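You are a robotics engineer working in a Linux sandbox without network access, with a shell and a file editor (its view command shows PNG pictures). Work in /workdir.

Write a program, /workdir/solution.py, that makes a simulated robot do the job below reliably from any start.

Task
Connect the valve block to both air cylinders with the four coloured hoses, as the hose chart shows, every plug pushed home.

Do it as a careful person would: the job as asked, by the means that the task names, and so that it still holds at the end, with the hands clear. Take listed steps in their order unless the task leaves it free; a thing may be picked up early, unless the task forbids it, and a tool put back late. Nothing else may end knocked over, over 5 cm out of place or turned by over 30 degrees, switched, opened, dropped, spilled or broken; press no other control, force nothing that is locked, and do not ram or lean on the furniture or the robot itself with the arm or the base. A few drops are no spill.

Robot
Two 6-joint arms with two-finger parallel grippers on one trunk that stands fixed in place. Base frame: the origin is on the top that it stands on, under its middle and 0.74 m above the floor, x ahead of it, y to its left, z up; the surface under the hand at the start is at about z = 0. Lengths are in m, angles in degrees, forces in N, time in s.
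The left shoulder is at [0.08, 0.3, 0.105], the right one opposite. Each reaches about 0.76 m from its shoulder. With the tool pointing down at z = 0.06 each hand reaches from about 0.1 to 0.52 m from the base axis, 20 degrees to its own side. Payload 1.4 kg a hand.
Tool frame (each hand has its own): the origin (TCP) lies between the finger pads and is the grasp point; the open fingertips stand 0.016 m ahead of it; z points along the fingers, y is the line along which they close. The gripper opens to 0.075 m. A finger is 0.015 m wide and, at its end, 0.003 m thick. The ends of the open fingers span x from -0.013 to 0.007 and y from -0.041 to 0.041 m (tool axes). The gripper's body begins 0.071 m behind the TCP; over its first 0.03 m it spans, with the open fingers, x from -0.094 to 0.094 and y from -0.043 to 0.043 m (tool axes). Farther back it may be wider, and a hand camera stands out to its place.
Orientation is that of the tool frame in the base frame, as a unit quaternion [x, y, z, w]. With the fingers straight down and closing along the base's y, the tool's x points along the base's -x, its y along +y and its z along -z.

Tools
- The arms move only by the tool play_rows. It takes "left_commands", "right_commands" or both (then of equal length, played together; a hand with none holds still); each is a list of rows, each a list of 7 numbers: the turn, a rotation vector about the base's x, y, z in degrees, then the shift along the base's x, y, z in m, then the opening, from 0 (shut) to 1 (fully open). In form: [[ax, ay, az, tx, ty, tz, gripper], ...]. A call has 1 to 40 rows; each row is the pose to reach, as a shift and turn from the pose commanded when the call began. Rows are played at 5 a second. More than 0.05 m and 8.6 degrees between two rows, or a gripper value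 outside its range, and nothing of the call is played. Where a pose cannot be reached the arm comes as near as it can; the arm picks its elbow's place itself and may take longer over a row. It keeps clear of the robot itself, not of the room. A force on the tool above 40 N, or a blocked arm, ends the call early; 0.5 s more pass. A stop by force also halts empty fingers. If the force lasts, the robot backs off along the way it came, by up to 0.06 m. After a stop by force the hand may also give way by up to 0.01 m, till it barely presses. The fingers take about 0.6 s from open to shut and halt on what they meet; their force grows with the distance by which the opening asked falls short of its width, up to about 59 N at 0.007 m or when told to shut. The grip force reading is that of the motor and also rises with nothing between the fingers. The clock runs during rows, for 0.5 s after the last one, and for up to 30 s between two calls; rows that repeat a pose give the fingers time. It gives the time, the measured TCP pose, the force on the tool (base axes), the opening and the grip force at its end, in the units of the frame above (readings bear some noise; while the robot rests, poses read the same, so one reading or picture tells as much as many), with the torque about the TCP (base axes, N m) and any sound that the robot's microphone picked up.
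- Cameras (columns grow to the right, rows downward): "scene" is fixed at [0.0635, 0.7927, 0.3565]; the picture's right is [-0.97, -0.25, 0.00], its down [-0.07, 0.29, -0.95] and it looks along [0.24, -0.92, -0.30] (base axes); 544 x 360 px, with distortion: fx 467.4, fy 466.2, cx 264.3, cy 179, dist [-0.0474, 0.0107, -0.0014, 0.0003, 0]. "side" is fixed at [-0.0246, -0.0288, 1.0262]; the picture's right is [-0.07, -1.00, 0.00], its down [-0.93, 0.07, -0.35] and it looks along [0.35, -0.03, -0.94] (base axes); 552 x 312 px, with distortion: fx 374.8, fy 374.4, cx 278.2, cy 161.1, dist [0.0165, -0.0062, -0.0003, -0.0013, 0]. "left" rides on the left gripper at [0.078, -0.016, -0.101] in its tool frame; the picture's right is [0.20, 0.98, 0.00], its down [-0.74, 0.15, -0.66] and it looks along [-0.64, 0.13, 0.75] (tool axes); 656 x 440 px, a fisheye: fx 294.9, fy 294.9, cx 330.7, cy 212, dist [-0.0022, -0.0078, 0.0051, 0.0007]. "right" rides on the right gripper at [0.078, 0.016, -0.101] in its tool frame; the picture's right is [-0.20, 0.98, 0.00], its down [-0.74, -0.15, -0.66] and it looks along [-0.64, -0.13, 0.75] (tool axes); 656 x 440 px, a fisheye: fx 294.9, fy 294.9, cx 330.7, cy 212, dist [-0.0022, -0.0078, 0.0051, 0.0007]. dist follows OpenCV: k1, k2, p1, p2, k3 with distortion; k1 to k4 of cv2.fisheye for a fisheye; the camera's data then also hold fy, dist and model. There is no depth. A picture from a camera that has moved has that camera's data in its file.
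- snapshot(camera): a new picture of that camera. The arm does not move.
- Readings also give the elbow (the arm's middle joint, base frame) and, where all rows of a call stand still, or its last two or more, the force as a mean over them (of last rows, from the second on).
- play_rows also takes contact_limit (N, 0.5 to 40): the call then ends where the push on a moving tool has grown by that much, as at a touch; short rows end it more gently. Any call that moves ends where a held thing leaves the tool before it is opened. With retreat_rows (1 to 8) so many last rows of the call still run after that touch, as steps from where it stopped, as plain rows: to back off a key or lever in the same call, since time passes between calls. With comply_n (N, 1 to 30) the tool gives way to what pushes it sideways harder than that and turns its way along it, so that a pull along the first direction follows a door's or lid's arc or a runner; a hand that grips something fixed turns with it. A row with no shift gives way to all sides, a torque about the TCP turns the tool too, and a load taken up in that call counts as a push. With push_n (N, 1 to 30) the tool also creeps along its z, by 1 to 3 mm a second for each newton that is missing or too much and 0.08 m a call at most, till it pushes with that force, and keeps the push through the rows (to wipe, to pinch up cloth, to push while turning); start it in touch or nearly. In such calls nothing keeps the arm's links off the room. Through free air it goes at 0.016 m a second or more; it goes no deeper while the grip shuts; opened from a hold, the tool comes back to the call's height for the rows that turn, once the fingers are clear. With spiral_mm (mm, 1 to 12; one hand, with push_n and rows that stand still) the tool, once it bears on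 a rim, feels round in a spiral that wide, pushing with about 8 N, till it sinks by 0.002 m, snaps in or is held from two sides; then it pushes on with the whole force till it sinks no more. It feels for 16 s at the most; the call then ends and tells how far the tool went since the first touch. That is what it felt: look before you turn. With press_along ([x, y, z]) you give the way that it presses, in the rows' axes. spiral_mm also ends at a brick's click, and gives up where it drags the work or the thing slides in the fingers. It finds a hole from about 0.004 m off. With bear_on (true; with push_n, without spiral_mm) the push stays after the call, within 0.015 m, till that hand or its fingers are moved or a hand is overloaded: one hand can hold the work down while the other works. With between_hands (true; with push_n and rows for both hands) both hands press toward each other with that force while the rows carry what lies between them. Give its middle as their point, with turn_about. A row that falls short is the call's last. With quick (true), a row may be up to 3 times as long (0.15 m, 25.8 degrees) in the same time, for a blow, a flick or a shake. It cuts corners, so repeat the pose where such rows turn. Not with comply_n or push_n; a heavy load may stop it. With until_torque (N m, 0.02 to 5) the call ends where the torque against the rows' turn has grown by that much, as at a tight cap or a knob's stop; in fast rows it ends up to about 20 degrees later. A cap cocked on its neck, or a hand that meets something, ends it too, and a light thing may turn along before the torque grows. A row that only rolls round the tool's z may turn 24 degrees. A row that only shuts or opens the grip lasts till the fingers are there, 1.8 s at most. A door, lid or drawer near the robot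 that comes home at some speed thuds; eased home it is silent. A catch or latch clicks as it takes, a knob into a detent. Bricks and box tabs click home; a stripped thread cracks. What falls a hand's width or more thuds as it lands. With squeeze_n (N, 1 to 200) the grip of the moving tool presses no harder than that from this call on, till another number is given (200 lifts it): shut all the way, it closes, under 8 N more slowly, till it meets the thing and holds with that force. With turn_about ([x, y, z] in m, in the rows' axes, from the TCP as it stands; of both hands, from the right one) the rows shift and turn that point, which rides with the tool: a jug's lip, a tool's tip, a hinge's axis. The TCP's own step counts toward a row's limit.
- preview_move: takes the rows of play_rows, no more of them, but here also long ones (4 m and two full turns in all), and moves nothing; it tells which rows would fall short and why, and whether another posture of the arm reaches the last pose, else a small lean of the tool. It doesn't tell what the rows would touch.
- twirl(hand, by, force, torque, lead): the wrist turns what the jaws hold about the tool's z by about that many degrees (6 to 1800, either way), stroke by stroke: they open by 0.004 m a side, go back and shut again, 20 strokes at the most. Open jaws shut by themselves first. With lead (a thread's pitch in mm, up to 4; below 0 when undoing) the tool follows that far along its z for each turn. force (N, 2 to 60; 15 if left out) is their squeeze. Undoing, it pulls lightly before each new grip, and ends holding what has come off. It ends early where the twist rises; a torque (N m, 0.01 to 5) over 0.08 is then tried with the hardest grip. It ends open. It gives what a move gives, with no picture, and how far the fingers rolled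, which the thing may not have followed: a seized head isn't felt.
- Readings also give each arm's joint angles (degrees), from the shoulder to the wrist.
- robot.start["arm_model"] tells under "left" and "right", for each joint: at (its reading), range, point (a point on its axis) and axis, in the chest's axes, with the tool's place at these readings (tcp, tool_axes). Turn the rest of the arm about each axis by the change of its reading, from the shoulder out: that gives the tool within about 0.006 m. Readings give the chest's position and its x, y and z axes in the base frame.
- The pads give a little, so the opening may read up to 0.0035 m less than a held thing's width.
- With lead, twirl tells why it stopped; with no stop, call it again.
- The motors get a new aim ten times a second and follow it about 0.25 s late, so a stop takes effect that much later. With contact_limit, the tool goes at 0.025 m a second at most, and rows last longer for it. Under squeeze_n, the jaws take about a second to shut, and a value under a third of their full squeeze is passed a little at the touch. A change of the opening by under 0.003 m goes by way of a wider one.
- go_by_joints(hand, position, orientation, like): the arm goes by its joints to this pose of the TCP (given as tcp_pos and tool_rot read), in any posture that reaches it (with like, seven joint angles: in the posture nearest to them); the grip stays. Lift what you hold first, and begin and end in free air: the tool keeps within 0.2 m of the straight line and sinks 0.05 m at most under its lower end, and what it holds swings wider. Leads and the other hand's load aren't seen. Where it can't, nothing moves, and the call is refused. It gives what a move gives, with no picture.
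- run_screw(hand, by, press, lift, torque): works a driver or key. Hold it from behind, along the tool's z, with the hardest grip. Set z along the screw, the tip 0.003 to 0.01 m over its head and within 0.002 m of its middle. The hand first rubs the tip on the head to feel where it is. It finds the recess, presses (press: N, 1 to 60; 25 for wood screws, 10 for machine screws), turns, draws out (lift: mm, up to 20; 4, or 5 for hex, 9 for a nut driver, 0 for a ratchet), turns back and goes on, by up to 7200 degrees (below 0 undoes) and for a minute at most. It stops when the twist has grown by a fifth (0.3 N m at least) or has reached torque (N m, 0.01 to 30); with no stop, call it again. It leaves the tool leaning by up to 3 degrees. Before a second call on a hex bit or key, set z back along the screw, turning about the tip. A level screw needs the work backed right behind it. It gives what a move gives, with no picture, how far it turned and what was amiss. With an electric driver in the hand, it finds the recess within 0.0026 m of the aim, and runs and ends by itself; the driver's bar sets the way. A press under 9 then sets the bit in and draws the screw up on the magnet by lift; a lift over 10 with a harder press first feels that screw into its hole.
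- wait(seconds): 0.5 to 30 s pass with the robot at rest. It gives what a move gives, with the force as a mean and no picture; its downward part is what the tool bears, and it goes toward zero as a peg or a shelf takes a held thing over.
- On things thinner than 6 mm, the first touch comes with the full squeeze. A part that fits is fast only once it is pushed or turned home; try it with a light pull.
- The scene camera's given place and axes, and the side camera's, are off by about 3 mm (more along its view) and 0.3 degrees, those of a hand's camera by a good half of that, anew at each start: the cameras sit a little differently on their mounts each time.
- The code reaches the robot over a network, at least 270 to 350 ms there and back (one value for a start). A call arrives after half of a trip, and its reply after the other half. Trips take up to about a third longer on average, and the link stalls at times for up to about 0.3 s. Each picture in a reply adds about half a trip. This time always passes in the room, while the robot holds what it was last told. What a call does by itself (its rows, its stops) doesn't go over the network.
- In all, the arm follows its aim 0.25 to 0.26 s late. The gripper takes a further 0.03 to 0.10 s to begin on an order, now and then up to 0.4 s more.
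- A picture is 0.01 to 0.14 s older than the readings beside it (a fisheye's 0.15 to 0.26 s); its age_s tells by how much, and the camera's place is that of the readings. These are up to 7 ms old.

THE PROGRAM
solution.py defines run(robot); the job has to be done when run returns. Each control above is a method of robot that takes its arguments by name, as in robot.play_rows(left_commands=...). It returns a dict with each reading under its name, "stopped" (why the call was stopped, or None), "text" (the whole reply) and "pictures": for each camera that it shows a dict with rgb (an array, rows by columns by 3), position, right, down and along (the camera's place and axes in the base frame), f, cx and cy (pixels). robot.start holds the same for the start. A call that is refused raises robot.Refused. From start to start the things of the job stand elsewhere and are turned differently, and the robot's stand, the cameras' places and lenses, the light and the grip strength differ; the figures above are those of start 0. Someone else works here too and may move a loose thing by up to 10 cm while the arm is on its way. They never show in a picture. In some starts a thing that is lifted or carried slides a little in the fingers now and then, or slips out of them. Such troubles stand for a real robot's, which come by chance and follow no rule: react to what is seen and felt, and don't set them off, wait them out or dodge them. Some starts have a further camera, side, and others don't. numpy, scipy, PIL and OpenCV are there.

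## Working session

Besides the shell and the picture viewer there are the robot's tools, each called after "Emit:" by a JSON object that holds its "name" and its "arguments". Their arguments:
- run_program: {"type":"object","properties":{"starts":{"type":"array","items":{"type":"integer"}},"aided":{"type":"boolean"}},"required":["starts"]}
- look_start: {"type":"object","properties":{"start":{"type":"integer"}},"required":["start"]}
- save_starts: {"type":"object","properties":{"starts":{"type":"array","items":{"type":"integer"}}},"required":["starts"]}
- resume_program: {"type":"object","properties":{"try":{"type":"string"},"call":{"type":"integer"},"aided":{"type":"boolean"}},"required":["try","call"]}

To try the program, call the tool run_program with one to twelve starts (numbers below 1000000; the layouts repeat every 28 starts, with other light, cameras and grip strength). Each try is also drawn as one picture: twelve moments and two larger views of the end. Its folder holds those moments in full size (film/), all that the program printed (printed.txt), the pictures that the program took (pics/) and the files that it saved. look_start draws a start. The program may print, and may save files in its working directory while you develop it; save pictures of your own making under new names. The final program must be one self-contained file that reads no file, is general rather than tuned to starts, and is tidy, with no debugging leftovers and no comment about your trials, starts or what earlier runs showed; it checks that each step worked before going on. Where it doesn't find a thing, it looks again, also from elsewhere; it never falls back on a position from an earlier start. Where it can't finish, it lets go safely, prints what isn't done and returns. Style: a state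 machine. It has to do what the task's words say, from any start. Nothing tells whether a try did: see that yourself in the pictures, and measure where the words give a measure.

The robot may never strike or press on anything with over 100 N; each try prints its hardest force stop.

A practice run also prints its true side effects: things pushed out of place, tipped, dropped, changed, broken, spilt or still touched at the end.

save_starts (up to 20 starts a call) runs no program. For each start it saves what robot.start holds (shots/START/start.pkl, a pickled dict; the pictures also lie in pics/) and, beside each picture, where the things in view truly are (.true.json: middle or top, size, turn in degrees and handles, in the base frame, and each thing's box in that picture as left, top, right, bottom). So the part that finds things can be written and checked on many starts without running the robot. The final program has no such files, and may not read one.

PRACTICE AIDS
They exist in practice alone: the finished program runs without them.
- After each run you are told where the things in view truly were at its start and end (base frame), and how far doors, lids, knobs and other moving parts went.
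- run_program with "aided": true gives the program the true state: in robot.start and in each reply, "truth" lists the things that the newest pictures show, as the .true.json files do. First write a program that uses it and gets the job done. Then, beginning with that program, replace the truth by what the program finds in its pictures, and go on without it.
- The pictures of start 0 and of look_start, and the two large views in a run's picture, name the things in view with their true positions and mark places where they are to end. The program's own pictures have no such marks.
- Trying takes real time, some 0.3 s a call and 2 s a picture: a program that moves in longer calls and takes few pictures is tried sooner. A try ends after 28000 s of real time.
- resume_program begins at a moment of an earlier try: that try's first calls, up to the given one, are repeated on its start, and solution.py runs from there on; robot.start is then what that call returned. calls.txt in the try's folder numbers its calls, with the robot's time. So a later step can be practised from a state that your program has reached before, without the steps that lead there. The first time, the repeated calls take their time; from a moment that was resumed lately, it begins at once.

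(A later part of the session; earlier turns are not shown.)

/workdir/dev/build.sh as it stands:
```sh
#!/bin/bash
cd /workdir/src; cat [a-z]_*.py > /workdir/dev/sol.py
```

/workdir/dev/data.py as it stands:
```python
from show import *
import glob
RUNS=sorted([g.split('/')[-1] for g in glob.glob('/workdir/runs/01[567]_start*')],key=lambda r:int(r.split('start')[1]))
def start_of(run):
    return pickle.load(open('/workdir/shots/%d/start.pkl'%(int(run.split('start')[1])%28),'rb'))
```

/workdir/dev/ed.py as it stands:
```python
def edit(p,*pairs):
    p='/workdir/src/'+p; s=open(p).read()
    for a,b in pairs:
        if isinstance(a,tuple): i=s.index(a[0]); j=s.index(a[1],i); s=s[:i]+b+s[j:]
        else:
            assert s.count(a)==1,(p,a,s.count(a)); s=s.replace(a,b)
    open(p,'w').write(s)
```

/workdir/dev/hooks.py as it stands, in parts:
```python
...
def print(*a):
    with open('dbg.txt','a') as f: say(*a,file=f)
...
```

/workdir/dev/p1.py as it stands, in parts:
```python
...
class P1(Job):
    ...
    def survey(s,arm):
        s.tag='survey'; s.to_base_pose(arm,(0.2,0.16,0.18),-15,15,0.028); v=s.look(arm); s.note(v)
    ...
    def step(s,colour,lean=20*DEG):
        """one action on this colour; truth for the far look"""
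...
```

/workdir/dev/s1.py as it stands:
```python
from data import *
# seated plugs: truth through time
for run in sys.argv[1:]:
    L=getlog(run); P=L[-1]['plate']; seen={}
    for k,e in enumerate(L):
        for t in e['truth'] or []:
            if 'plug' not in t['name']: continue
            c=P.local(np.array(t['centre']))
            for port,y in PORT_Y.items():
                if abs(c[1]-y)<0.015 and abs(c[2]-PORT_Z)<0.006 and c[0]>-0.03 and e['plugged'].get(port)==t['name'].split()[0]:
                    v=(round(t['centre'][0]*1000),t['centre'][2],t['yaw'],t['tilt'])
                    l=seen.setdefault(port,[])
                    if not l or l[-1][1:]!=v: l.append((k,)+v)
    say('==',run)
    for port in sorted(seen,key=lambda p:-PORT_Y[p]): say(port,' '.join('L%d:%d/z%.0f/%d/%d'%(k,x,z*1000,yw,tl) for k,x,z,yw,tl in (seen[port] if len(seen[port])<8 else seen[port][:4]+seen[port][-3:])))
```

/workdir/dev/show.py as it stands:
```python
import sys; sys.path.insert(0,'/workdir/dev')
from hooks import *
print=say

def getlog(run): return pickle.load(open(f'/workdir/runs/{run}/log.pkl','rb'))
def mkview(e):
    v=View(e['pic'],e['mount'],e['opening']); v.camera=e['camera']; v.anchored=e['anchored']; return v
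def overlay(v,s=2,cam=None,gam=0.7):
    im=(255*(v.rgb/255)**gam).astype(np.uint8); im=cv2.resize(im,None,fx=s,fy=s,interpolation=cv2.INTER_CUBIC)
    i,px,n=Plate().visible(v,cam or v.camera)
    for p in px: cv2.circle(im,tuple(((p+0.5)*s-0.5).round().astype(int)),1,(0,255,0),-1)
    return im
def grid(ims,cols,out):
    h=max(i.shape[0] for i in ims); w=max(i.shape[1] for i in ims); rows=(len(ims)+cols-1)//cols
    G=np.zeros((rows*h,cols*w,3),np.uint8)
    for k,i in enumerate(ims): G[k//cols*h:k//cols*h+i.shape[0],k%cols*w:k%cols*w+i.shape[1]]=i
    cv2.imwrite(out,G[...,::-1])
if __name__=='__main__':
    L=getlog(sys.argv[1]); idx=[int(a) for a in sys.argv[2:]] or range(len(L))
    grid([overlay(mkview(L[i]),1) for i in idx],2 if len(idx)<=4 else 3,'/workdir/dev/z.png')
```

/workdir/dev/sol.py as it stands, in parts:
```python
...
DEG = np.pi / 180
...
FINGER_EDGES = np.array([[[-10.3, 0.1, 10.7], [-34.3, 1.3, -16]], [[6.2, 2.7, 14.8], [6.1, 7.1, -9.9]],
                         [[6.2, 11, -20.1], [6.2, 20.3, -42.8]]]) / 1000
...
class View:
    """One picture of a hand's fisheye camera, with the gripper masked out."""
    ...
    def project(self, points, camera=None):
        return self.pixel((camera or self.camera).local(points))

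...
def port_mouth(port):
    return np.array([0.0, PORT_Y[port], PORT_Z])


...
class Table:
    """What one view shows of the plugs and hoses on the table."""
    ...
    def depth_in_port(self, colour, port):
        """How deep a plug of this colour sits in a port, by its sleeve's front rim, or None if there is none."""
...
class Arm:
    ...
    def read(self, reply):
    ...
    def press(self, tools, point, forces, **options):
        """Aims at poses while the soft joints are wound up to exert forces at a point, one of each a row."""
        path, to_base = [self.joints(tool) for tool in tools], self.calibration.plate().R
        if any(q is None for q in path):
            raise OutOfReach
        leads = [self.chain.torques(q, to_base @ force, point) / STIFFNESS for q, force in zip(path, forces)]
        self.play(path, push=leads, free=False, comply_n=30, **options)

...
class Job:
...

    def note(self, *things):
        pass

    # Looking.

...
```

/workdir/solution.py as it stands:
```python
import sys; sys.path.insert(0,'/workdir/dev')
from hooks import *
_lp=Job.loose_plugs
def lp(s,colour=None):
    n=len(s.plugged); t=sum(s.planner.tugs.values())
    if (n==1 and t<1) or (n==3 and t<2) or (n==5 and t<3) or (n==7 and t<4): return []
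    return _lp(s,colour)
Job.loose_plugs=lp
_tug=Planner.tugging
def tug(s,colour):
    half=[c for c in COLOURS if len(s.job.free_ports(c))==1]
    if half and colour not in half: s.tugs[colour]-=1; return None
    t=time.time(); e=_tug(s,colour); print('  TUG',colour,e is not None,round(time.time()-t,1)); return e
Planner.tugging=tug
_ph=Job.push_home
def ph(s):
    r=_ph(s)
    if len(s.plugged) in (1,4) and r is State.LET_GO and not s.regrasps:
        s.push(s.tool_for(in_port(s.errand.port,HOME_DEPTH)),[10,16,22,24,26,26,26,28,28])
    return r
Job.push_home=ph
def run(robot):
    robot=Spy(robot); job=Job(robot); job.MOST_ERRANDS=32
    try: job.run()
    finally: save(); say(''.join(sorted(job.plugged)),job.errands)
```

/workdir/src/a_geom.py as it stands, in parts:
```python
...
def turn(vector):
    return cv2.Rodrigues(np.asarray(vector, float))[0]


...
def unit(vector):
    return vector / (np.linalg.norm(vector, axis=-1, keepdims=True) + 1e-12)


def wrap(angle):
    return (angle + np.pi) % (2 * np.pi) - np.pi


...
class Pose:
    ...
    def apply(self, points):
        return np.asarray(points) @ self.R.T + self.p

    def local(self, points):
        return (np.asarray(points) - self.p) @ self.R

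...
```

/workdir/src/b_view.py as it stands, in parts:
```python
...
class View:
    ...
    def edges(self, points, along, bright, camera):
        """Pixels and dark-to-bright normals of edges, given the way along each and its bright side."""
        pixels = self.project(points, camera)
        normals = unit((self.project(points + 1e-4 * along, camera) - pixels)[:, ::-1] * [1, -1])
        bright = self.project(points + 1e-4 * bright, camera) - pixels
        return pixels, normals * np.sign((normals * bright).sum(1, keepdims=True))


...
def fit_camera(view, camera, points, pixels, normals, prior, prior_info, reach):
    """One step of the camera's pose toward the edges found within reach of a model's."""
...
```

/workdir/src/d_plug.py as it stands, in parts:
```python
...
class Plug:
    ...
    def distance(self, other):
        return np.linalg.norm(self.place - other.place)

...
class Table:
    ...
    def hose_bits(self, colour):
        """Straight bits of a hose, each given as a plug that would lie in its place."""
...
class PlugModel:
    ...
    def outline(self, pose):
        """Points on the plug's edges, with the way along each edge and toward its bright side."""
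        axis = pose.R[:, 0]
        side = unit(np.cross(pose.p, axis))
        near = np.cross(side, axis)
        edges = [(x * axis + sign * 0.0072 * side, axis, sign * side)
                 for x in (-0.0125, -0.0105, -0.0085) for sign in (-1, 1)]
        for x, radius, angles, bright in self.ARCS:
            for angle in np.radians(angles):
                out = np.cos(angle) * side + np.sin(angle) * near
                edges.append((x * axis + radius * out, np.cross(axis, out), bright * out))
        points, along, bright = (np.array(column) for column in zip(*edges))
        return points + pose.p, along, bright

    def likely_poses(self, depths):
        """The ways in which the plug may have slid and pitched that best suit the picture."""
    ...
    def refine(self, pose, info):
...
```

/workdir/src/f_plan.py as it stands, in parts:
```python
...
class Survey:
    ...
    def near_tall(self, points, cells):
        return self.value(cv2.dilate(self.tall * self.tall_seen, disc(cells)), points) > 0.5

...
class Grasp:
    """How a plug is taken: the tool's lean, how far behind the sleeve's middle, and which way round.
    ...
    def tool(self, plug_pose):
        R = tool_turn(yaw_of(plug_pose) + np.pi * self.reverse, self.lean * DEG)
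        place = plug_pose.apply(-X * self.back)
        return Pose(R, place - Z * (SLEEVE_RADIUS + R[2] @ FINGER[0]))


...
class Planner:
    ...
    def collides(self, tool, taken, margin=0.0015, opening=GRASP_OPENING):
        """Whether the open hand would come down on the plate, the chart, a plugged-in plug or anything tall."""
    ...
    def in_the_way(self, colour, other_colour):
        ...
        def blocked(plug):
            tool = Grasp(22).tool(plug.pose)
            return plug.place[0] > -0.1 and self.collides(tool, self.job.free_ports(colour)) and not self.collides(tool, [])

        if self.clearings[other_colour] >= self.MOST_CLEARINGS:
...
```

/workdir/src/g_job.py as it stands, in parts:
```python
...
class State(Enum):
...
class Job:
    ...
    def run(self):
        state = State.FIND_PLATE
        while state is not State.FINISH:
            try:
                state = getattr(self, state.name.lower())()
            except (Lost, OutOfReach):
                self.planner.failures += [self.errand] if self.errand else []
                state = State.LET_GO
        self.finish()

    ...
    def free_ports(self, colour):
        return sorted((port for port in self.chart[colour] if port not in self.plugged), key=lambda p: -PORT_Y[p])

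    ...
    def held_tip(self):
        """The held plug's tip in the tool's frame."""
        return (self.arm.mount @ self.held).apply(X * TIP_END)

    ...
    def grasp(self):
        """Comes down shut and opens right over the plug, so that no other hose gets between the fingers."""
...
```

```bash
cd /workdir/dev; cat > final.py <<'EOF'
import re,ast
s=open('/workdir/dev/sol.py').read()
s=s.replace('''    def note(self, *things):
        pass

''','')
lines=[l for l in s.split('\n') if not re.match(r'\s*(self\.note\(|view\.fit, view\.prediction|self\.stats =)',l)]
s='\n'.join(lines)
ast.parse(s)
open('/workdir/dev/final_solution.py','w').write(s)
# crude lint
tree=ast.parse(s)
defs=[n.name for n in ast.walk(tree) if isinstance(n,(ast.FunctionDef,ast.ClassDef))]
for n in ast.walk(tree):
    if isinstance(n,(ast.Import,ast.ImportFrom)): defs+=[a.asname or a.name for a in n.names]
    if isinstance(n,ast.Name) and isinstance(n.ctx,ast.Store): defs.append(n.id)
    if isinstance(n,ast.Attribute) and isinstance(n.ctx,ast.Store): defs.append(n.attr)
    if isinstance(n,ast.arg): defs.append(n.arg)
loads={n.id for n in ast.walk(tree) if isinstance(n,ast.Name) and isinstance(n.ctx,ast.Load)}|{n.attr for n in ast.walk(tree) if isinstance(n,ast.Attribute) and isinstance(n.ctx,ast.Load)}
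print('unused',sorted(set(defs)-loads))
for f in ast.walk(tree):
    if isinstance(f,ast.FunctionDef):
        st={n.id for n in ast.walk(f) if isinstance(n,ast.Name) and isinstance(n.ctx,ast.Store)}|{a.arg for a in f.args.args}
        ld={n.id for n in ast.walk(f) if isinstance(n,ast.Name) and isinstance(n.ctx,ast.Load)}
        if st-ld-{'_','self'}: print('local',f.name,st-ld-{'_','self'})
print(len(lines),'lines; long:',[(i+1,len(l)) for i,l in enumerate(lines) if len(l)>120])
EOF
python3 final.py; awk 'length>120 {print FILENAME":"FNR": "$0}' ../src/*.py | grep -v self.note
```

```text
unused ['_', '__init__', '__matmul__', 'align', 'back_out', 'check_port', 'find_plate', 'grasp_at_port', 'hover', 'inspect', 'lay_down', 'let_go', 'lift', 'plan', 'push_home', 'read_chart']
1839 lines; long: [(318, 121), (324, 123), (405, 126), (540, 121), (584, 126), (683, 121), (749, 122), (1209, 125), (1222, 122), (1259, 124), (1507, 126), (1580, 126), (1660, 123)]
../src/b_view.py:162:     edges = [((a + (b - a) * share + Y * view.opening / 2) * [1, sign, 1], unit(b - a) * [1, sign, 1], Y * sign * bright)
../src/b_view.py:168:         fit = fit_camera(view, fit.camera, points, *view.edges(points, along, bright, fit.camera), view.mount, info, reach)
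../src/c_plate.py:80:             fit = fit_camera(view, fit.camera, self.point[index[free]], pixels[free], normals[free], prior, prior_info, reach)
../src/d_plug.py:82:         return self.colour == other.colour and self.distance(other) < 0.03 and abs(wrap(self.yaw - other.yaw)) < 25 * DEG
../src/d_plug.py:126:         return contrast.mean(-1) * np.minimum(core / 0.65, 1).mean(-1) ** 2 * (1 - 0.5 * np.clip(metal - 0.35, 0, 1)).prod(-1)
../src/d_plug.py:226:         points = pose.apply([[x, y, 0] for x in np.linspace(-0.011, 0.011, 12) for y in np.linspace(-0.0045, 0.0045, 5)])
../src/d_plug.py:292:         return max((self.refine(pose, info) for pose in [self.prior] + self.likely_poses(depths)), key=lambda fit: fit[0])
../src/f_plan.py:165:         return bool(self.survey.near_tall(points[(points[:, 2] < 0.078) & (points[:, 0] < 0)], 3 + int(1500 * margin)).any())
../src/f_plan.py:178:                   for errand in self.failures if errand.plug.colour == plug.colour and errand.plug.distance(plug) < 0.025]
../src/f_plan.py:215:             return plug.place[0] > -0.1 and self.collides(tool, self.job.free_ports(colour)) and not self.collides(tool, [])
../src/g_job.py:139:         if share > 0.45 and (np.linalg.norm(step[:3]) > 2 * DEG or np.linalg.norm(np.cross(step[3:], unit(pose.p))) > 0.0005):
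../src/g_job.py:214:         self.arm.press([Pose(R @ tool.R, tip + R @ (tool.p - tip)) for R in turns], self.held_tip(), [force * X] * len(turns))
../src/g_job.py:300:             plugs = filter(errand.plug.resembles, table.hose_bits(errand.plug.colour) if errand.grasp.tug else table.plugs)
```

```bash
cd /workdir/dev; cat > e2.py <<'EOF'
from ed import edit
edit('b_view.py',
 (('''    edges = [((a + (b - a) * share + Y''','''    points, along, bright = (np.array(column) for column in zip(*edges))
    info'''),'''    edges = [np.array([a + (b - a) * share + Y * view.opening / 2, unit(b - a), Y * bright]) * [1, sign, 1]
             for sign in (-1, 1) for (a, b), bright in zip(FINGER_EDGES, (-1, 1, 1)) for share in np.linspace(0, 1, 8)]
'''),
 ('''        fit = fit_camera(view, fit.camera, points, *view.edges(points, along, bright, fit.camera), view.mount, info, reach)
''','''        pixels, normals = view.edges(points, along, bright, fit.camera)
        fit = fit_camera(view, fit.camera, points, pixels, normals, view.mount, info, reach)
'''),
)
edit('c_plate.py',
 ('''            fit = fit_camera(view, fit.camera, self.point[index[free]], pixels[free], normals[free], prior, prior_info, reach)
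''','''            points = self.point[index[free]]
            fit = fit_camera(view, fit.camera, points, pixels[free], normals[free], prior, prior_info, reach)
'''))
edit('d_plug.py',
 ('''        return self.colour == other.colour and self.distance(other) < 0.03 and abs(wrap(self.yaw - other.yaw)) < 25 * DEG
''','''        aligned = abs(wrap(self.yaw - other.yaw)) < 25 * DEG
        return self.colour == other.colour and self.distance(other) < 0.03 and aligned
'''),
 ('''        return contrast.mean(-1) * np.minimum(core / 0.65, 1).mean(-1) ** 2 * (1 - 0.5 * np.clip(metal - 0.35, 0, 1)).prod(-1)
''','''        filled = np.minimum(core / 0.65, 1).mean(-1)
        return contrast.mean(-1) * filled ** 2 * (1 - 0.5 * np.clip(metal - 0.35, 0, 1)).prod(-1)
'''),
 ('''        points = pose.apply([[x, y, 0] for x in np.linspace(-0.011, 0.011, 12) for y in np.linspace(-0.0045, 0.0045, 5)])
''','''        points = pose.apply([[x, y, 0] for x in np.linspace(-0.011, 0.011, 12)
                             for y in np.linspace(-0.0045, 0.0045, 5)])
'''),
 ('''        return max((self.refine(pose, info) for pose in [self.prior] + self.likely_poses(depths)), key=lambda fit: fit[0])
''','''        fits = [self.refine(pose, info) for pose in [self.prior] + self.likely_poses(depths)]
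        return max(fits, key=lambda fit: fit[0])
'''))
edit('f_plan.py',
 ('''        return bool(self.survey.near_tall(points[(points[:, 2] < 0.078) & (points[:, 0] < 0)], 3 + int(1500 * margin)).any())
''','''        low_points = points[(points[:, 2] < 0.078) & (points[:, 0] < 0)]
        return bool(self.survey.near_tall(low_points, 3 + int(1500 * margin)).any())
'''),
 ('''                  for errand in self.failures if errand.plug.colour == plug.colour and errand.plug.distance(plug) < 0.025]
''','''                  for errand in self.failures
                  if errand.plug.colour == plug.colour and errand.plug.distance(plug) < 0.025]
'''),
 ('''            tool = Grasp(22).tool(plug.pose)
            return plug.place[0] > -0.1 and self.collides(tool, self.job.free_ports(colour)) and not self.collides(tool, [])
''','''            tool, taken = Grasp(22).tool(plug.pose), self.job.free_ports(colour)
            return plug.place[0] > -0.1 and self.collides(tool, taken) and not self.collides(tool, [])
'''))
edit('g_job.py',
 ('''        if share > 0.45 and (np.linalg.norm(step[:3]) > 2 * DEG or np.linalg.norm(np.cross(step[3:], unit(pose.p))) > 0.0005):
''','''        slid = np.linalg.norm(step[:3]) > 2 * DEG or np.linalg.norm(np.cross(step[3:], unit(pose.p))) > 0.0005
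        if share > 0.45 and slid:
'''),
 ('''        self.arm.press([Pose(R @ tool.R, tip + R @ (tool.p - tip)) for R in turns], self.held_tip(), [force * X] * len(turns))
''','''        tools = [Pose(R @ tool.R, tip + R @ (tool.p - tip)) for R in turns]
        self.arm.press(tools, self.held_tip(), [force * X] * len(tools))
'''),
 ('''            plugs = filter(errand.plug.resembles, table.hose_bits(errand.plug.colour) if errand.grasp.tug else table.plugs)
''','''            finds = table.hose_bits(errand.plug.colour) if errand.grasp.tug else table.plugs
            plugs = filter(errand.plug.resembles, finds)
'''),
 ('''        state = State.FIND_PLATE
        while state is not State.FINISH:
            try:
                state = getattr(self, state.name.lower())()
''','''        """Each state is the method of that name, which does its step, checks it and names the next state."""
        state = State.FIND_PLATE
        while state is not State.FINISH:
            try:
                state = getattr(self, state.name.lower())()
'''),
)
EOF
python3 e2.py; bash build.sh; python3 final.py; cp final_solution.py ../solution.py; grep -n "note\|stats\|prediction" ../solution.py
```

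```text
unused ['_', '__init__', '__matmul__', 'align', 'back_out', 'check_port', 'find_plate', 'grasp_at_port', 'hover', 'inspect', 'lay_down', 'let_go', 'lift', 'plan', 'push_home', 'read_chart']
1851 lines; long: []
```

Emit:
{"name": "run_program", "arguments": {"starts": [1008,1011,1015]}}

```text
start 1008: the program ran to its end; ended at 873 s after 408 calls; force stops 0; side effects: none; picture: runs/031_start1008/film.png
truly, at the start (base frame, m): yellow air hose middle [0.218, 0.183, 0.003]; yellow hose plug middle [0.329, 0.164, 0.008], turned -121.0 degrees; yellow hose plug middle [0.288, 0.095, 0.008], turned -121.0 degrees; blue air hose middle [0.285, -0.012, 0.003]; blue hose plug middle [0.398, -0.003, 0.008], turned -106.0 degrees; blue hose plug middle [0.376, -0.08, 0.008], turned -106.0 degrees; black air hose middle [0.304, -0.148, 0.003]; black hose plug middle [0.414, -0.12, 0.008], turned -97.0 degrees; black hose plug middle [0.405, -0.199, 0.008], turned -97.0 degrees; red air hose middle [0.191, -0.303, 0.003]; red hose plug middle [0.281, -0.235, 0.008], turned -74.0 degrees; red hose plug middle [0.303, -0.312, 0.008], turned -74.0 degrees; small yellow cylinder middle [0.36, 0.285, 0.035], turned -83.0 degrees; small yellow cylinder middle [0.435, 0.375, 0.035], turned -88.0 degrees; small yellow cylinder middle [0.34, 0.375, 0.035], turned -93.0 degrees; small yellow cylinder middle [0.265, 0.285, 0.035], turned -96.0 degrees
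truly, at the end (base frame, m): yellow air hose middle [0.355, -0.21, 0.023]; yellow hose plug middle [0.448, -0.108, 0.036], turned -90.0 degrees; yellow hose plug middle [0.448, -0.315, 0.036], turned -91.0 degrees; blue air hose middle [0.356, 0.032, 0.018]; blue hose plug middle [0.448, 0.135, 0.036], turned -90.0 degrees; blue hose plug middle [0.448, -0.072, 0.036], turned -90.0 degrees; black air hose middle [0.345, -0.19, 0.017]; black hose plug middle [0.447, -0.144, 0.036], turned -90.0 degrees; black hose plug middle [0.448, -0.235, 0.036], turned -90.0 degrees; red air hose middle [0.345, 0.01, 0.019]; red hose plug middle [0.448, 0.055, 0.036], turned -90.0 degrees; red hose plug middle [0.447, -0.036, 0.036], turned -90.0 degrees; small yellow cylinder middle [0.245, 0.375, 0.035], turned -86.0 degrees; small yellow cylinder middle [0.265, 0.285, 0.035], turned -96.0 degrees; small yellow cylinder middle [0.34, 0.375, 0.035], turned -93.0 degrees; small yellow cylinder middle [0.36, 0.285, 0.035], turned -83.0 degrees

start 1011: the program ran to its end; ended at 849 s after 376 calls; force stops 0; side effects: none; picture: runs/031_start1011/film.png
truly, at the start (base frame, m): yellow air hose middle [0.176, 0.265, 0.003]; yellow hose plug middle [0.289, 0.273, 0.008], turned -107.0 degrees; yellow hose plug middle [0.266, 0.197, 0.008], turned -107.0 degrees; blue air hose middle [0.199, 0.099, 0.003]; blue hose plug middle [0.308, 0.121, 0.008], turned -99.0 degrees; blue hose plug middle [0.297, 0.034, 0.008], turned -104.0 degrees; black air hose middle [0.252, 0.021, 0.004]; black hose plug middle [0.362, 0.039, 0.007], turned -105.0 degrees; black hose plug middle [0.348, -0.041, 0.007], turned -100.0 degrees; red air hose middle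 [0.226, -0.27, 0.003]; red hose plug middle [0.306, -0.191, 0.008], turned -66.0 degrees; red hose plug middle [0.338, -0.264, 0.008], turned -66.0 degrees; small yellow cylinder middle [0.31, 0.385, 0.035], turned -83.0 degrees; small yellow cylinder middle [0.385, 0.475, 0.035], turned -88.0 degrees; small yellow cylinder middle [0.215, 0.385, 0.035], turned -96.0 degrees; small yellow cylinder middle [0.29, 0.475, 0.035], turned -93.0 degrees
truly, at the end (base frame, m): yellow air hose middle [0.305, -0.111, 0.022]; yellow hose plug middle [0.398, -0.008, 0.036], turned -90.0 degrees; yellow hose plug middle [0.398, -0.215, 0.036], turned -90.0 degrees; blue air hose middle [0.306, 0.132, 0.018]; blue hose plug middle [0.398, 0.235, 0.036], turned -90.0 degrees; blue hose plug middle [0.398, 0.028, 0.036], turned -90.0 degrees; black air hose middle [0.295, -0.09, 0.017]; black hose plug middle [0.398, -0.044, 0.036], turned -90.0 degrees; black hose plug middle [0.398, -0.135, 0.036], turned -90.0 degrees; red air hose middle [0.295, 0.112, 0.019]; red hose plug middle [0.398, 0.155, 0.036], turned -90.0 degrees; red hose plug middle [0.398, 0.064, 0.036], turned -90.0 degrees; small yellow cylinder middle [0.215, 0.385, 0.035], turned -96.0 degrees; small yellow cylinder middle [0.31, 0.385, 0.035], turned -83.0 degrees; small yellow cylinder middle [0.29, 0.475, 0.035], turned -93.0 degrees; small yellow cylinder middle [0.385, 0.475, 0.035], turned -88.0 degrees

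start 1015: the program ran to its end; ended at 933 s after 412 calls; force stops 0; side effects: none; picture: runs/031_start1015/film.png
truly, at the start (base frame, m): yellow air hose middle [0.195, 0.244, 0.003]; yellow hose plug middle [0.304, 0.275, 0.008], turned -95.0 degrees; yellow hose plug middle [0.296, 0.195, 0.008], turned -95.0 degrees; blue air hose middle [0.204, 0.082, 0.003]; blue hose plug middle [0.307, 0.128, 0.008], turned -87.0 degrees; blue hose plug middle [0.312, 0.048, 0.008], turned -87.0 degrees; black air hose middle [0.219, -0.014, 0.003]; black hose plug middle [0.332, -0.012, 0.008], turned -110.0 degrees; black hose plug middle [0.305, -0.087, 0.008], turned -110.0 degrees; red air hose middle [0.248, -0.249, 0.003]; red hose plug middle [0.351, -0.204, 0.008], turned -87.0 degrees; red hose plug middle [0.355, -0.283, 0.008], turned -87.0 degrees; small yellow cylinder middle [0.31, 0.385, 0.035], turned -83.0 degrees; small yellow cylinder middle [0.385, 0.475, 0.035], turned -88.0 degrees; small yellow cylinder middle [0.215, 0.385, 0.035], turned -96.0 degrees; small yellow cylinder middle [0.29, 0.475, 0.035], turned -93.0 degrees
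truly, at the end (base frame, m): yellow air hose middle [0.306, -0.107, 0.023]; yellow hose plug middle [0.398, -0.008, 0.036], turned -90.0 degrees; yellow hose plug middle [0.398, -0.215, 0.036], turned -90.0 degrees; blue air hose middle [0.307, 0.132, 0.018]; blue hose plug middle [0.398, 0.235, 0.036], turned -90.0 degrees; blue hose plug middle [0.398, 0.028, 0.036], turned -90.0 degrees; black air hose middle [0.295, -0.091, 0.018]; black hose plug middle [0.398, -0.044, 0.036], turned -90.0 degrees; black hose plug middle [0.398, -0.135, 0.036], turned -90.0 degrees; red air hose middle [0.295, 0.11, 0.018]; red hose plug middle [0.398, 0.155, 0.036], turned -90.0 degrees; red hose plug middle [0.398, 0.064, 0.036], turned -90.0 degrees; small yellow cylinder middle [0.215, 0.385, 0.035], turned -96.0 degrees; small yellow cylinder middle [0.31, 0.385, 0.035], turned -83.0 degrees; small yellow cylinder middle [0.29, 0.475, 0.035], turned -93.0 degrees; small yellow cylinder middle [0.385, 0.475, 0.035], turned -88.0 degrees
```

View /workdir/runs/031_start1008/film.png

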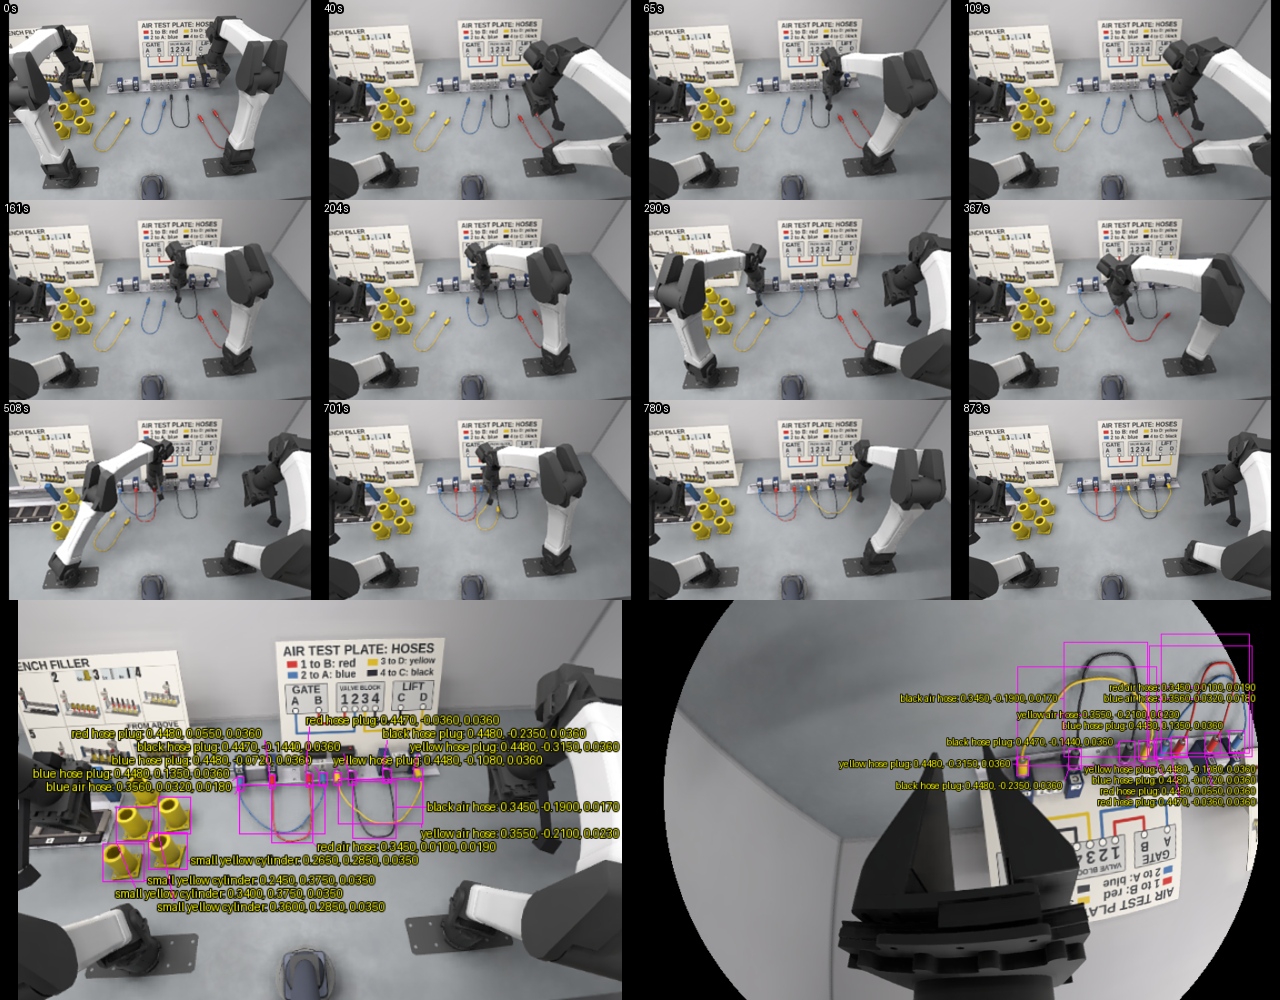

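```bash
cd /workdir; cp solution.py bak/solution_031.py; cat runs/031*/printed.txt; ls runs/031_start1008/film; tail -3 runs/031_start1008/calls.txt | cut -c1-200
```

```text
00_0s.png
01_40s.png
02_65s.png
03_109s.png
04_161s.png
05_204s.png
06_290s.png
07_367s.png
08_508s.png
09_701s.png
10_780s.png
11_873s.png
406 865.7 s play_rows
407 866.0 s snapshot
408 872.4 s play_rows
```

```bash
cd /workdir; cat > dev/snap.py <<'EOF'
import glob,sys,re
from collections import Counter
tot=Counter()
for pat in sys.argv[1:]:
  for d in sorted(glob.glob('/workdir/runs/%s*/dbg.txt'%pat)):
    port=None; snapped={}; depth={}; cur=None; pull={}
    for l in open(d):
        w=l.split()
        if not w: continue
        if w[0]=='DO': cur=w[5] if len(w[5])==1 else None
        if w[0]=='port': depth.setdefault(w[1],[]).append(w[3]); cur=w[1]
        if w[0] in('push','rock') and cur: snapped[cur]=snapped.get(cur,False) or w[-1]=='True'
        if w[0]=='pull' and cur: pull[cur]=w[1]
    for p in depth:
        tot[snapped.get(p)]+=1
        if not snapped.get(p): print(d.split('/')[-2],p,depth[p],pull.get(p))
print(tot)
EOF
python3 dev/snap.py 027 028 030; grep -h "^   port" runs/02[78]*/dbg.txt | awk '{print $4}' | sort -n | uniq -c | tr '\n' ' '
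```

```text
027_start11 D ['13.4mm', '13.4mm'] None
028_start61 B ['10.6mm', '12.6mm'] None
028_start62 B ['13.0mm', '13.0mm'] None
Counter({True: 157, False: 3})
      1 1.6mm       1 7.8mm       1 9.8mm       1 10.2mm       1 10.6mm       1 11.2mm       3 11.6mm       1 11.8mm       1 12.0mm       1 12.2mm       6 12.4mm       1 12.6mm       2 12.8mm      15 13.0mm      62 13.2mm     103 13.4mm      56 13.6mm      23 13.8mm       2 14.0mm 
```

```bash
cd /workdir; for r in 027_start11:D 028_start61:B 028_start62:B; do d=${r%:*}; p=${r#*:}; echo "== $d"; grep -v "look \|LOOK" runs/$d/dbg.txt | awk "/-> $p call/{f=1} f{print; n++} n>22{exit}" | cut -c1-150; done; cd dev; python3 s1.py 027_start11 028_start61 028_start62 | grep "^[=DB]"
```

```text
== 027_start11
== 028_start61
== 028_start62
== 027_start11
B L102:398/z36/-90/91
D L123:397/z36/-89/91 L132:397/z36/-90/91
== 028_start61
B L90:395/z36/-90/91 L93:397/z36/-91/91
D L47:398/z36/-90/91
== 028_start62
B L111:397/z36/-90/90
D L147:398/z36/-90/91
```

```bash
cd /workdir; for r in 027_start11:D 028_start61:B 028_start62:B; do d=${r%:*}; p=${r#*:}; echo "== $d"; grep -v " look [0-9]* [lr] \|LOOK" runs/$d/dbg.txt | grep -B12 -A10 -m1 "port $p " | cut -c1-150; done
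```

```text
== 027_start11
   down [0.4, 1.6, 1.6]
   grip 13.6mm
   colour 0.97
   first fit 0.80 [2.3, -0.2, 11.6] 1.1mm
   held 0.70 [-0.2, 0.1, 0.0, -0.1, 0.0, -0.5]
   held 0.80 [-0.1, 0.0, 0.0, -0.1, 0.0, -0.5]
   tip [1.9, 1.1, 1.2]
   tip [9.6, -0.9, -1.6]
   push 14 17.9mm False
   ## 431 1002.4 stopped in row 4 (right hand): the arm was blocked (hand on something outside); the commanded pose is now the measured one ['stopped 
   slipped 13.6mm
  EXC push_home Lost
   port D 0.97 13.4mm
PLUGS C4A21BD yel(-181,3,88|0.99)
DO right yel(-181,3,88|0.99) 22/6/0 -> 3 call 439 look 126 t 1020 cpu 0.3
   hover ([-182.9, 8.3, 7.5] 89.58 0.96) 2 [-1.1, -2.4, 0.0]
   down [-0.1, 0.6, 2.3]
   grip 13.6mm
   colour 0.93
   first fit 0.85 [2.1, -0.6, 12.6] 1.5mm
   held 0.78 [0.8, -0.1, -0.1, 0.1, 0.1, 0.2]
   held 0.89 [0.6, -0.1, -0.1, 0.0, 0.1, 0.1]
   tip [2.8, 1.2, -0.3]
== 028_start61
   grip 13.5mm
   colour 0.90
   first fit 0.86 [2.3, 0.6, 10.3] 4.2mm
   held 0.95 [-0.2, -0.0, -0.0, -0.1, -0.2, 0.4]
   held 1.00 [-0.4, -0.0, -0.1, -0.2, -0.2, 0.8]
   tip [9.4, 1.1, -2.1]
   push 14 16.3mm False
   push 18 17.1mm False
   ## 318 692.7 stopped in row 4 (left hand): the arm was blocked (hand on something outside); the commanded pose is now the measured one ['stopped in
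   slipped 13.5mm
  EXC push_home Lost
   ## 320 696.2 stopped in row 4 (left hand): the held thing left the tool; the commanded pose is now the measured one ['stopped in row 4 (left hand):
   port B 0.97 10.6mm
   grip 13.5mm
   colour 0.97
   first fit 0.82 [-0.3, -0.1, 10.3] -2.2mm
   ## 328 711.5 stopped in row 8 (left hand): the arm was blocked; the commanded pose is now the measured one ['stopped in row 8 (left hand): the arm 
   slipped 13.5mm
  EXC push_home Lost
   port B 0.97 12.6mm
   port A 0.97 13.4mm
   port 1 0.98 13.2mm
   port 2 0.98 13.2mm
== 028_start62
   down [0.2, 0.4, 1.4]
   grip 13.5mm
   colour 0.87
   first fit 0.78 [-2.2, 0.7, 13.2] 0.2mm
   held 0.88 [-0.3, -0.0, -0.0, -0.1, 0.0, 0.4]
   held 0.96 [-0.4, -0.1, -0.1, -0.2, -0.1, 0.7]
   tip [2.6, 0.7, 0.0]
   tip [10.6, 0.7, -1.8]
   push 14 16.0mm False
   ## 372 894.7 stopped in row 4 (left hand): the arm was blocked; the commanded pose is now the measured one ['stopped in row 4 (left hand): the arm 
   slipped 13.5mm
  EXC push_home Lost
   port B 0.91 13.0mm
PLUGS 2A4CB red(-176,-112,-86|0.93) yel(-125,230,38|1.00) yel(-139,21,-21|1.00)
DO left red(-176,-112,-86|0.93) 22/6/0 -> 1 call 380 look 114 t 912 cpu 0.1
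   hover ([-178.0, -112.0, 7.5] -88.14 0.89) 2 [-0.8, -1.0, 0.0]
   down [-0.5, -0.6, 1.1]
   grip 13.5mm
   colour 0.95
   first fit 0.84 [0.1, 0.2, 12.2] -0.8mm
   held 0.96 [-0.2, -0.1, -0.0, 0.1, 0.0, -0.2]
   held 0.92 [0.1, -0.0, 0.0, 0.1, -0.1, -0.1]
   tip [1.0, -0.6, 0.8]
```

```bash
cd /workdir; cat > dev/snap2.py <<'EOF'
import glob,sys,re
for pat in sys.argv[1:]:
  for d in sorted(glob.glob('/workdir/runs/%s*/dbg.txt'%pat)):
    ev={}; pend=[]
    for l in open(d):
        w=l.split()
        if not w: continue
        if w[0]=='DO': pend=[]
        if w[0] in('push','rock'): pend.append(w[0][0]+(w[1] if w[0]=='push' else '')+':'+w[-2][:-2]+'!'*(w[-1]=='True'))
        if w[0]=='pull': pend.append('pull'+w[1][:-2])
        if w[0]=='##': pend.append('STOP'+('(snap)' if 'snap' in l else ''))
        if w[0]=='port': ev.setdefault(w[1],[]).extend(pend+['['+w[3].replace('mm','')+']']); pend=[]
    for p,e in ev.items():
        ds=[float(x[1:-1]) for x in e if x[0]=='[' and x!='[None]']
        if ds and min(ds)<12.9: print(d.split('/')[-2],p,' '.join(e))
EOF
python3 dev/snap2.py 025 026 027 028 030 | cut -c1-220
```

```text
025_start0 3 p14:15.2 p18:17.2 p22:18.2 pull7.5 [11.4] p14:16.1 p18:18.7! pull9.0 [13.6] [13.6]
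025_start0 D p14:16.0! pull9.1 [12.4]
025_start11 2 p14:18.2! pull9.6 [12.8] [13.2]
025_start11 1 p14:18.3 p18:20.6! pull10.1 [12.2] [11.4]
025_start16 2 p14:17.0 STOP [11.0] p14:17.8! pull8.1 [13.4] [13.4]
025_start16 B p14:18.5! pull9.4 [12.4] [12.2]
025_start2 1 p14:16.3! pull8.9 [12.8] [12.8]
025_start2 3 p14:18.6 STOP [11.0] p14:18.3 p18:21.0! pull11.0 [13.6] [13.4]
025_start2 D p14:15.5! pull8.0 [12.8]
025_start4 B p14:17.4! pull10.1 [12.8]
025_start6 2 p14:16.9! pull8.0 [12.0] [12.2]
025_start6 B p14:17.0 STOP [10.6] p14:16.0 STOP [13.0] [13.0]
026_start10 4 p14:18.5 p18:19.5 STOP [11.8] p14:17.0! pull10.1 [13.4]
026_start10 A p14:15.8! pull7.9 [11.0] p14:16.2 STOP [12.4]
026_start10 B p14:17.1! pull9.7 [11.8] p14:17.3 STOP [13.0]
026_start15 2 p14:18.5! pull9.5 [12.8] [13.0] [12.6]
026_start15 A p14:16.8 p18:17.7 STOP [11.6] STOP [12.6] [12.8]
026_start15 1 p14:17.9! pull8.9 [12.6] [12.4] p14:17.8 p18:19.0 p22:20.0 pull9.7 [13.4]
026_start21 2 p14:18.0! pull9.4 [12.2] p14:17.7 p18:19.0 p22:20.9 pull9.0 [13.6] [13.4]
026_start21 B p14:17.1! pull9.4 [12.6] [12.6]
026_start21 3 p14:17.3 STOP [11.2] p14:17.6! pull9.1 [13.6] [13.4]
026_start21 D p14:16.0! pull8.6 [12.8]
026_start22 C p14:16.9 p18:17.8 STOP STOP [13.0] [12.4] p14:16.8! pull9.8 [13.4]
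026_start22 2 p14:17.5! pull8.4 [11.8] p14:17.4 STOP [13.2] [13.4] [13.4]
026_start22 B p14:17.7! pull9.6 [11.6] [13.4] [13.8]
026_start22 1 p14:19.0! pull10.6 [12.8] [13.0] [12.8]
026_start22 D p14:17.4! pull10.1 [13.0] [12.8]
026_start22 3 p14:16.4 p18:17.7 STOP [12.4] p14:17.4! pull9.6 [13.6] [13.8]
026_start34 2 p14:18.5 p18:21.8 STOP [10.2] p14:16.8! pull8.1 [13.2] [13.4]
026_start34 B p14:16.6 STOP [10.6] p14:14.9! pull7.2 [13.2] [13.2]
026_start34 1 p14:19.3! pull11.6 [12.8]
026_start39 2 [8.0] p14:21.0! pull13.0 [13.4] [13.4]
026_start39 3 p14:16.5 p18:18.4 STOP [9.2] p14:16.8! pull7.5 [13.4] [13.4]
026_start39 D p14:15.8 p18:17.2 STOP [12.4] p14:16.1! pull8.8 [13.4]
026_start4 2 p14:15.5! pull8.8 [12.0] p14:16.3 p18:17.5 STOP [13.4]
026_start4 A p14:15.8! pull8.1 [11.8] STOP [12.8]
026_start8 1 p14:18.4! pull9.9 [12.0] p14:17.4 p18:18.7 STOP [13.2] [13.2]
026_start8 B p14:15.9 p18:17.0 STOP [11.0] STOP [12.8] [13.2]
027_start10 A p14:15.3! pull7.5 [10.2] p14:15.8 STOP [11.6] p14:17.7 STOP [11.8] p14:17.8 p18:19.3 p22:20.9 pull9.7 [12.4] [12.4]
027_start16 2 p14:20.2! pull12.0 [12.4] p14:17.4 p18:18.7 p22:20.0 pull9.0 [13.6] [13.8]
027_start26 4 p14:18.0! pull9.4 [12.8] [13.4]
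027_start4 A p14:17.0! pull9.6 [11.6] p14:16.5 p18:17.5 STOP [12.2] p14:18.2 STOP [13.0] [12.0]
027_start6 4 p14:16.7! pull8.1 [12.8] [13.6]
028_start58 B p14:16.9 p18:18.0 STOP [11.6] p14:19.7! pull12.3 [13.2] [13.2]
028_start61 B p14:16.3 p18:17.1 STOP STOP [10.6] STOP [12.6]
028_start68 1 p14:15.5 STOP [1.6] p14:17.7! pull10.2 [12.4] [12.4]
028_start70 1 p14:16.4 STOP [9.8] p14:16.7! pull7.8 [12.4]
028_start73 4 p14:16.3 p18:17.1 p22:18.3 pull8.6 [11.2] p14:17.3! pull8.3 [13.2] [13.2]
028_start79 1 p14:17.1 STOP [7.8] p14:15.3! pull8.7 [13.2]
030_start59 B p14:15.5 p18:17.2 STOP [11.4] p14:17.3! pull10.0 [13.2] [13.2]
```

```bash
cd /workdir/dev; cat > s3.py <<'EOF'
from data import *
for a in sys.argv[1:]:
    run,port=a.split(':'); L=getlog(run); P=L[-1]['plate']; out=[]
    for k,e in enumerate(L):
        for t in e['truth'] or []:
            if 'plug' not in t['name']: continue
            c=P.local(np.array(t['centre']))
            if abs(c[1]-PORT_Y[port])<0.015 and abs(c[2]-PORT_Z)<0.006 and c[0]>-0.03:
                v=(tuple(t['centre']),t['yaw'],t['tilt'])
                if not out or out[-1][2]!=v: out.append((k,e['tag'],v))
    say(a,' '.join('L%d%s:%d,%d,%d/%d/%d'%(k,tag[:3],*(np.array(v[0])*1000).round(),v[1],v[2]) for k,tag,v in out))
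EOF
python3 s3.py 027_start10:A 027_start4:A 027_start10:B 027_start4:B 028_start61:B 028_start68:1 028_start70:1 027_start16:2 026_start22:2 026_start22:B 026_start8:1 025_start11:1 025_start6:2
```

```text
027_start10:A L45ali:574,186,34/-135/92 L46ent:585,172,35/-135/92 L47che:589,168,36/-135/91 L50che:589,168,36/-135/89 L52gra:589,168,36/-136/89 L53che:589,168,36/-135/89 L55gra:589,168,36/-134/89 L56che:589,168,36/-135/89
027_start4:A L13ent:585,172,35/-136/92 L14che:589,168,36/-135/91 L17che:589,168,36/-135/89 L69pla:589,168,36/-134/90
027_start10:B L135ent:522,120,38/-135/90 L136ent:529,115,35/-135/92 L137che:532,111,36/-135/91 L146ent:532,111,36/-135/90
027_start4:B L77ent:528,115,36/-135/91 L78che:532,111,36/-135/91 L85ali:532,111,36/-135/90
028_start61:B L88ali:373,155,37/-90/90 L89ent:391,155,36/-90/92 L90che:395,155,36/-90/91 L93che:397,155,36/-91/91
028_start68:1 L78ent:384,162,38/-91/90 L79ent:392,164,36/-90/91 L80che:387,164,34/-87/97 L82gra:387,164,33/-87/97 L83che:397,164,36/-90/91
028_start70:1 L119ent:442,-36,36/-90/91 L120che:445,-36,36/-91/90 L122gra:445,-36,36/-89/90 L123che:447,-36,36/-90/89
027_start16:2 L52ent:384,-23,38/-90/90 L53ent:384,-22,38/-90/90 L54ent:384,-22,38/-89/90 L55ent:384,-23,38/-88/90 L56ent:384,-23,39/-87/89 L57ent:393,-23,36/-87/90 L58che:397,-22,36/-90/91 L61che:398,-22,36/-90/89
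026_start22:2 L45ent:392,-72,36/-90/92 L46che:397,-72,36/-90/91 L49che:397,-72,36/-91/89
026_start22:B L68ent:384,56,37/-89/91 L69ent:393,55,35/-89/92 L70che:397,55,36/-90/91 L72gra:397,55,36/-90/92 L73pla:398,55,36/-90/89
026_start8:1 L58ali:373,63,34/-90/90 L59ent:392,64,35/-90/92 L60che:397,64,36/-90/91 L63che:398,64,36/-90/89 L85che:398,64,36/-90/90
025_start11:1 L60ali:373,64,38/-90/90 L61ent:384,65,38/-90/90 L62ent:392,64,36/-90/91 L63che:396,64,36/-90/90 L74pla:396,64,36/-89/90 L83pla:396,64,36/-89/91 L89hov:396,64,36/-90/91 L91hov:396,64,36/-89/91 L93gra:396,64,35/-89/92 L94ali:396,64,36/-89/91 L102gra:396,64,35/-89/92
025_start6:2 L30ent:392,28,36/-90/91 L31che:396,28,36/-91/91 L35ali:396,28,36/-90/91 L42pla:396,28,36/-89/90
```

```bash
cd /workdir/dev; cat v.py; cat > s4.py <<'EOF'
from data import *
import cv2
tiles=[]
for a in sys.argv[1:]:
    run,port,ks=a.split(':'); L=getlog(run)
    for k in map(int,ks.split(',')):
        e=L[k]; v=View(e['pic'],e['mount'],e['opening']); v.camera=e['camera']
        col=[c for c,p in {'red':'1B','blue':'2A','yellow':'3D','black':'4C'}.items() if port in p][0]
        t=Table(v,e['plugged']); d=t.depth_in_port(col,port)
        m=port_mouth(port); c=v.project(m[None]-X*0.005)[0]
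        S=5; R=36
        M=np.float32([[S,0,-(c[0]-R)*S],[0,S,-(c[1]-R)*S]])
        im=cv2.warpAffine(e['pic']['rgb'],M,(2*R*S,2*R*S),flags=cv2.INTER_CUBIC)
        up=unit((v.camera.p-m)*[0,1,1])
        for ang in (-36,-18,0,18,36):
            p=v.project((m+turn(X*ang*DEG)@up*SLEEVE_RADIUS)[None])[0]
            cv2.circle(im,tuple((M@np.r_[p,1]).round().astype(int).tolist()),2,(0,255,0),-1)
        cv2.putText(im,'%s %s L%d %s'%(run[4:],port,k,d and round(d*1000,1)),(3,14),0,0.45,(255,255,0),1)
        cv2.putText(im,str(((v.camera.p-m)*1000).round()),(3,30),0,0.45,(255,255,0),1)
        tiles.append(im)
while len(tiles)%4: tiles.append(tiles[0]*0)
cv2.imwrite('z.png',np.vstack([np.hstack(tiles[i:i+4]) for i in range(0,len(tiles),4)])[...,::-1])
EOF
python3 s4.py 027_start10:A:47,50,53,56 028_start61:B:90,93 028_start68:1:83 028_start70:1:123 027_start16:2:58,61 027_start4:B:78 028_start61:D:47
```

```text
# python3 v.py run:idx,idx ...  -> z.png (upright, cropped)
from data import *
ims=[]
for a in sys.argv[1:]:
    run,idx=a.split(':'); L=getlog(run)
    for k in map(int,idx.split(',')):
        e=L[k]; im=np.ascontiguousarray((255*(e['pic']['rgb'][:330,40:-40][::-1,::-1]/255)**0.8).astype(np.uint8))
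        cv2.putText(im,'%s L%d %s c%d'%(run[4:],k%len(L),e['tag'],e['call']),(100,16),0,0.5,(0,200,0),2); ims.append(im)
grid(ims,2 if len(ims)<5 else 3,'z.png')
```

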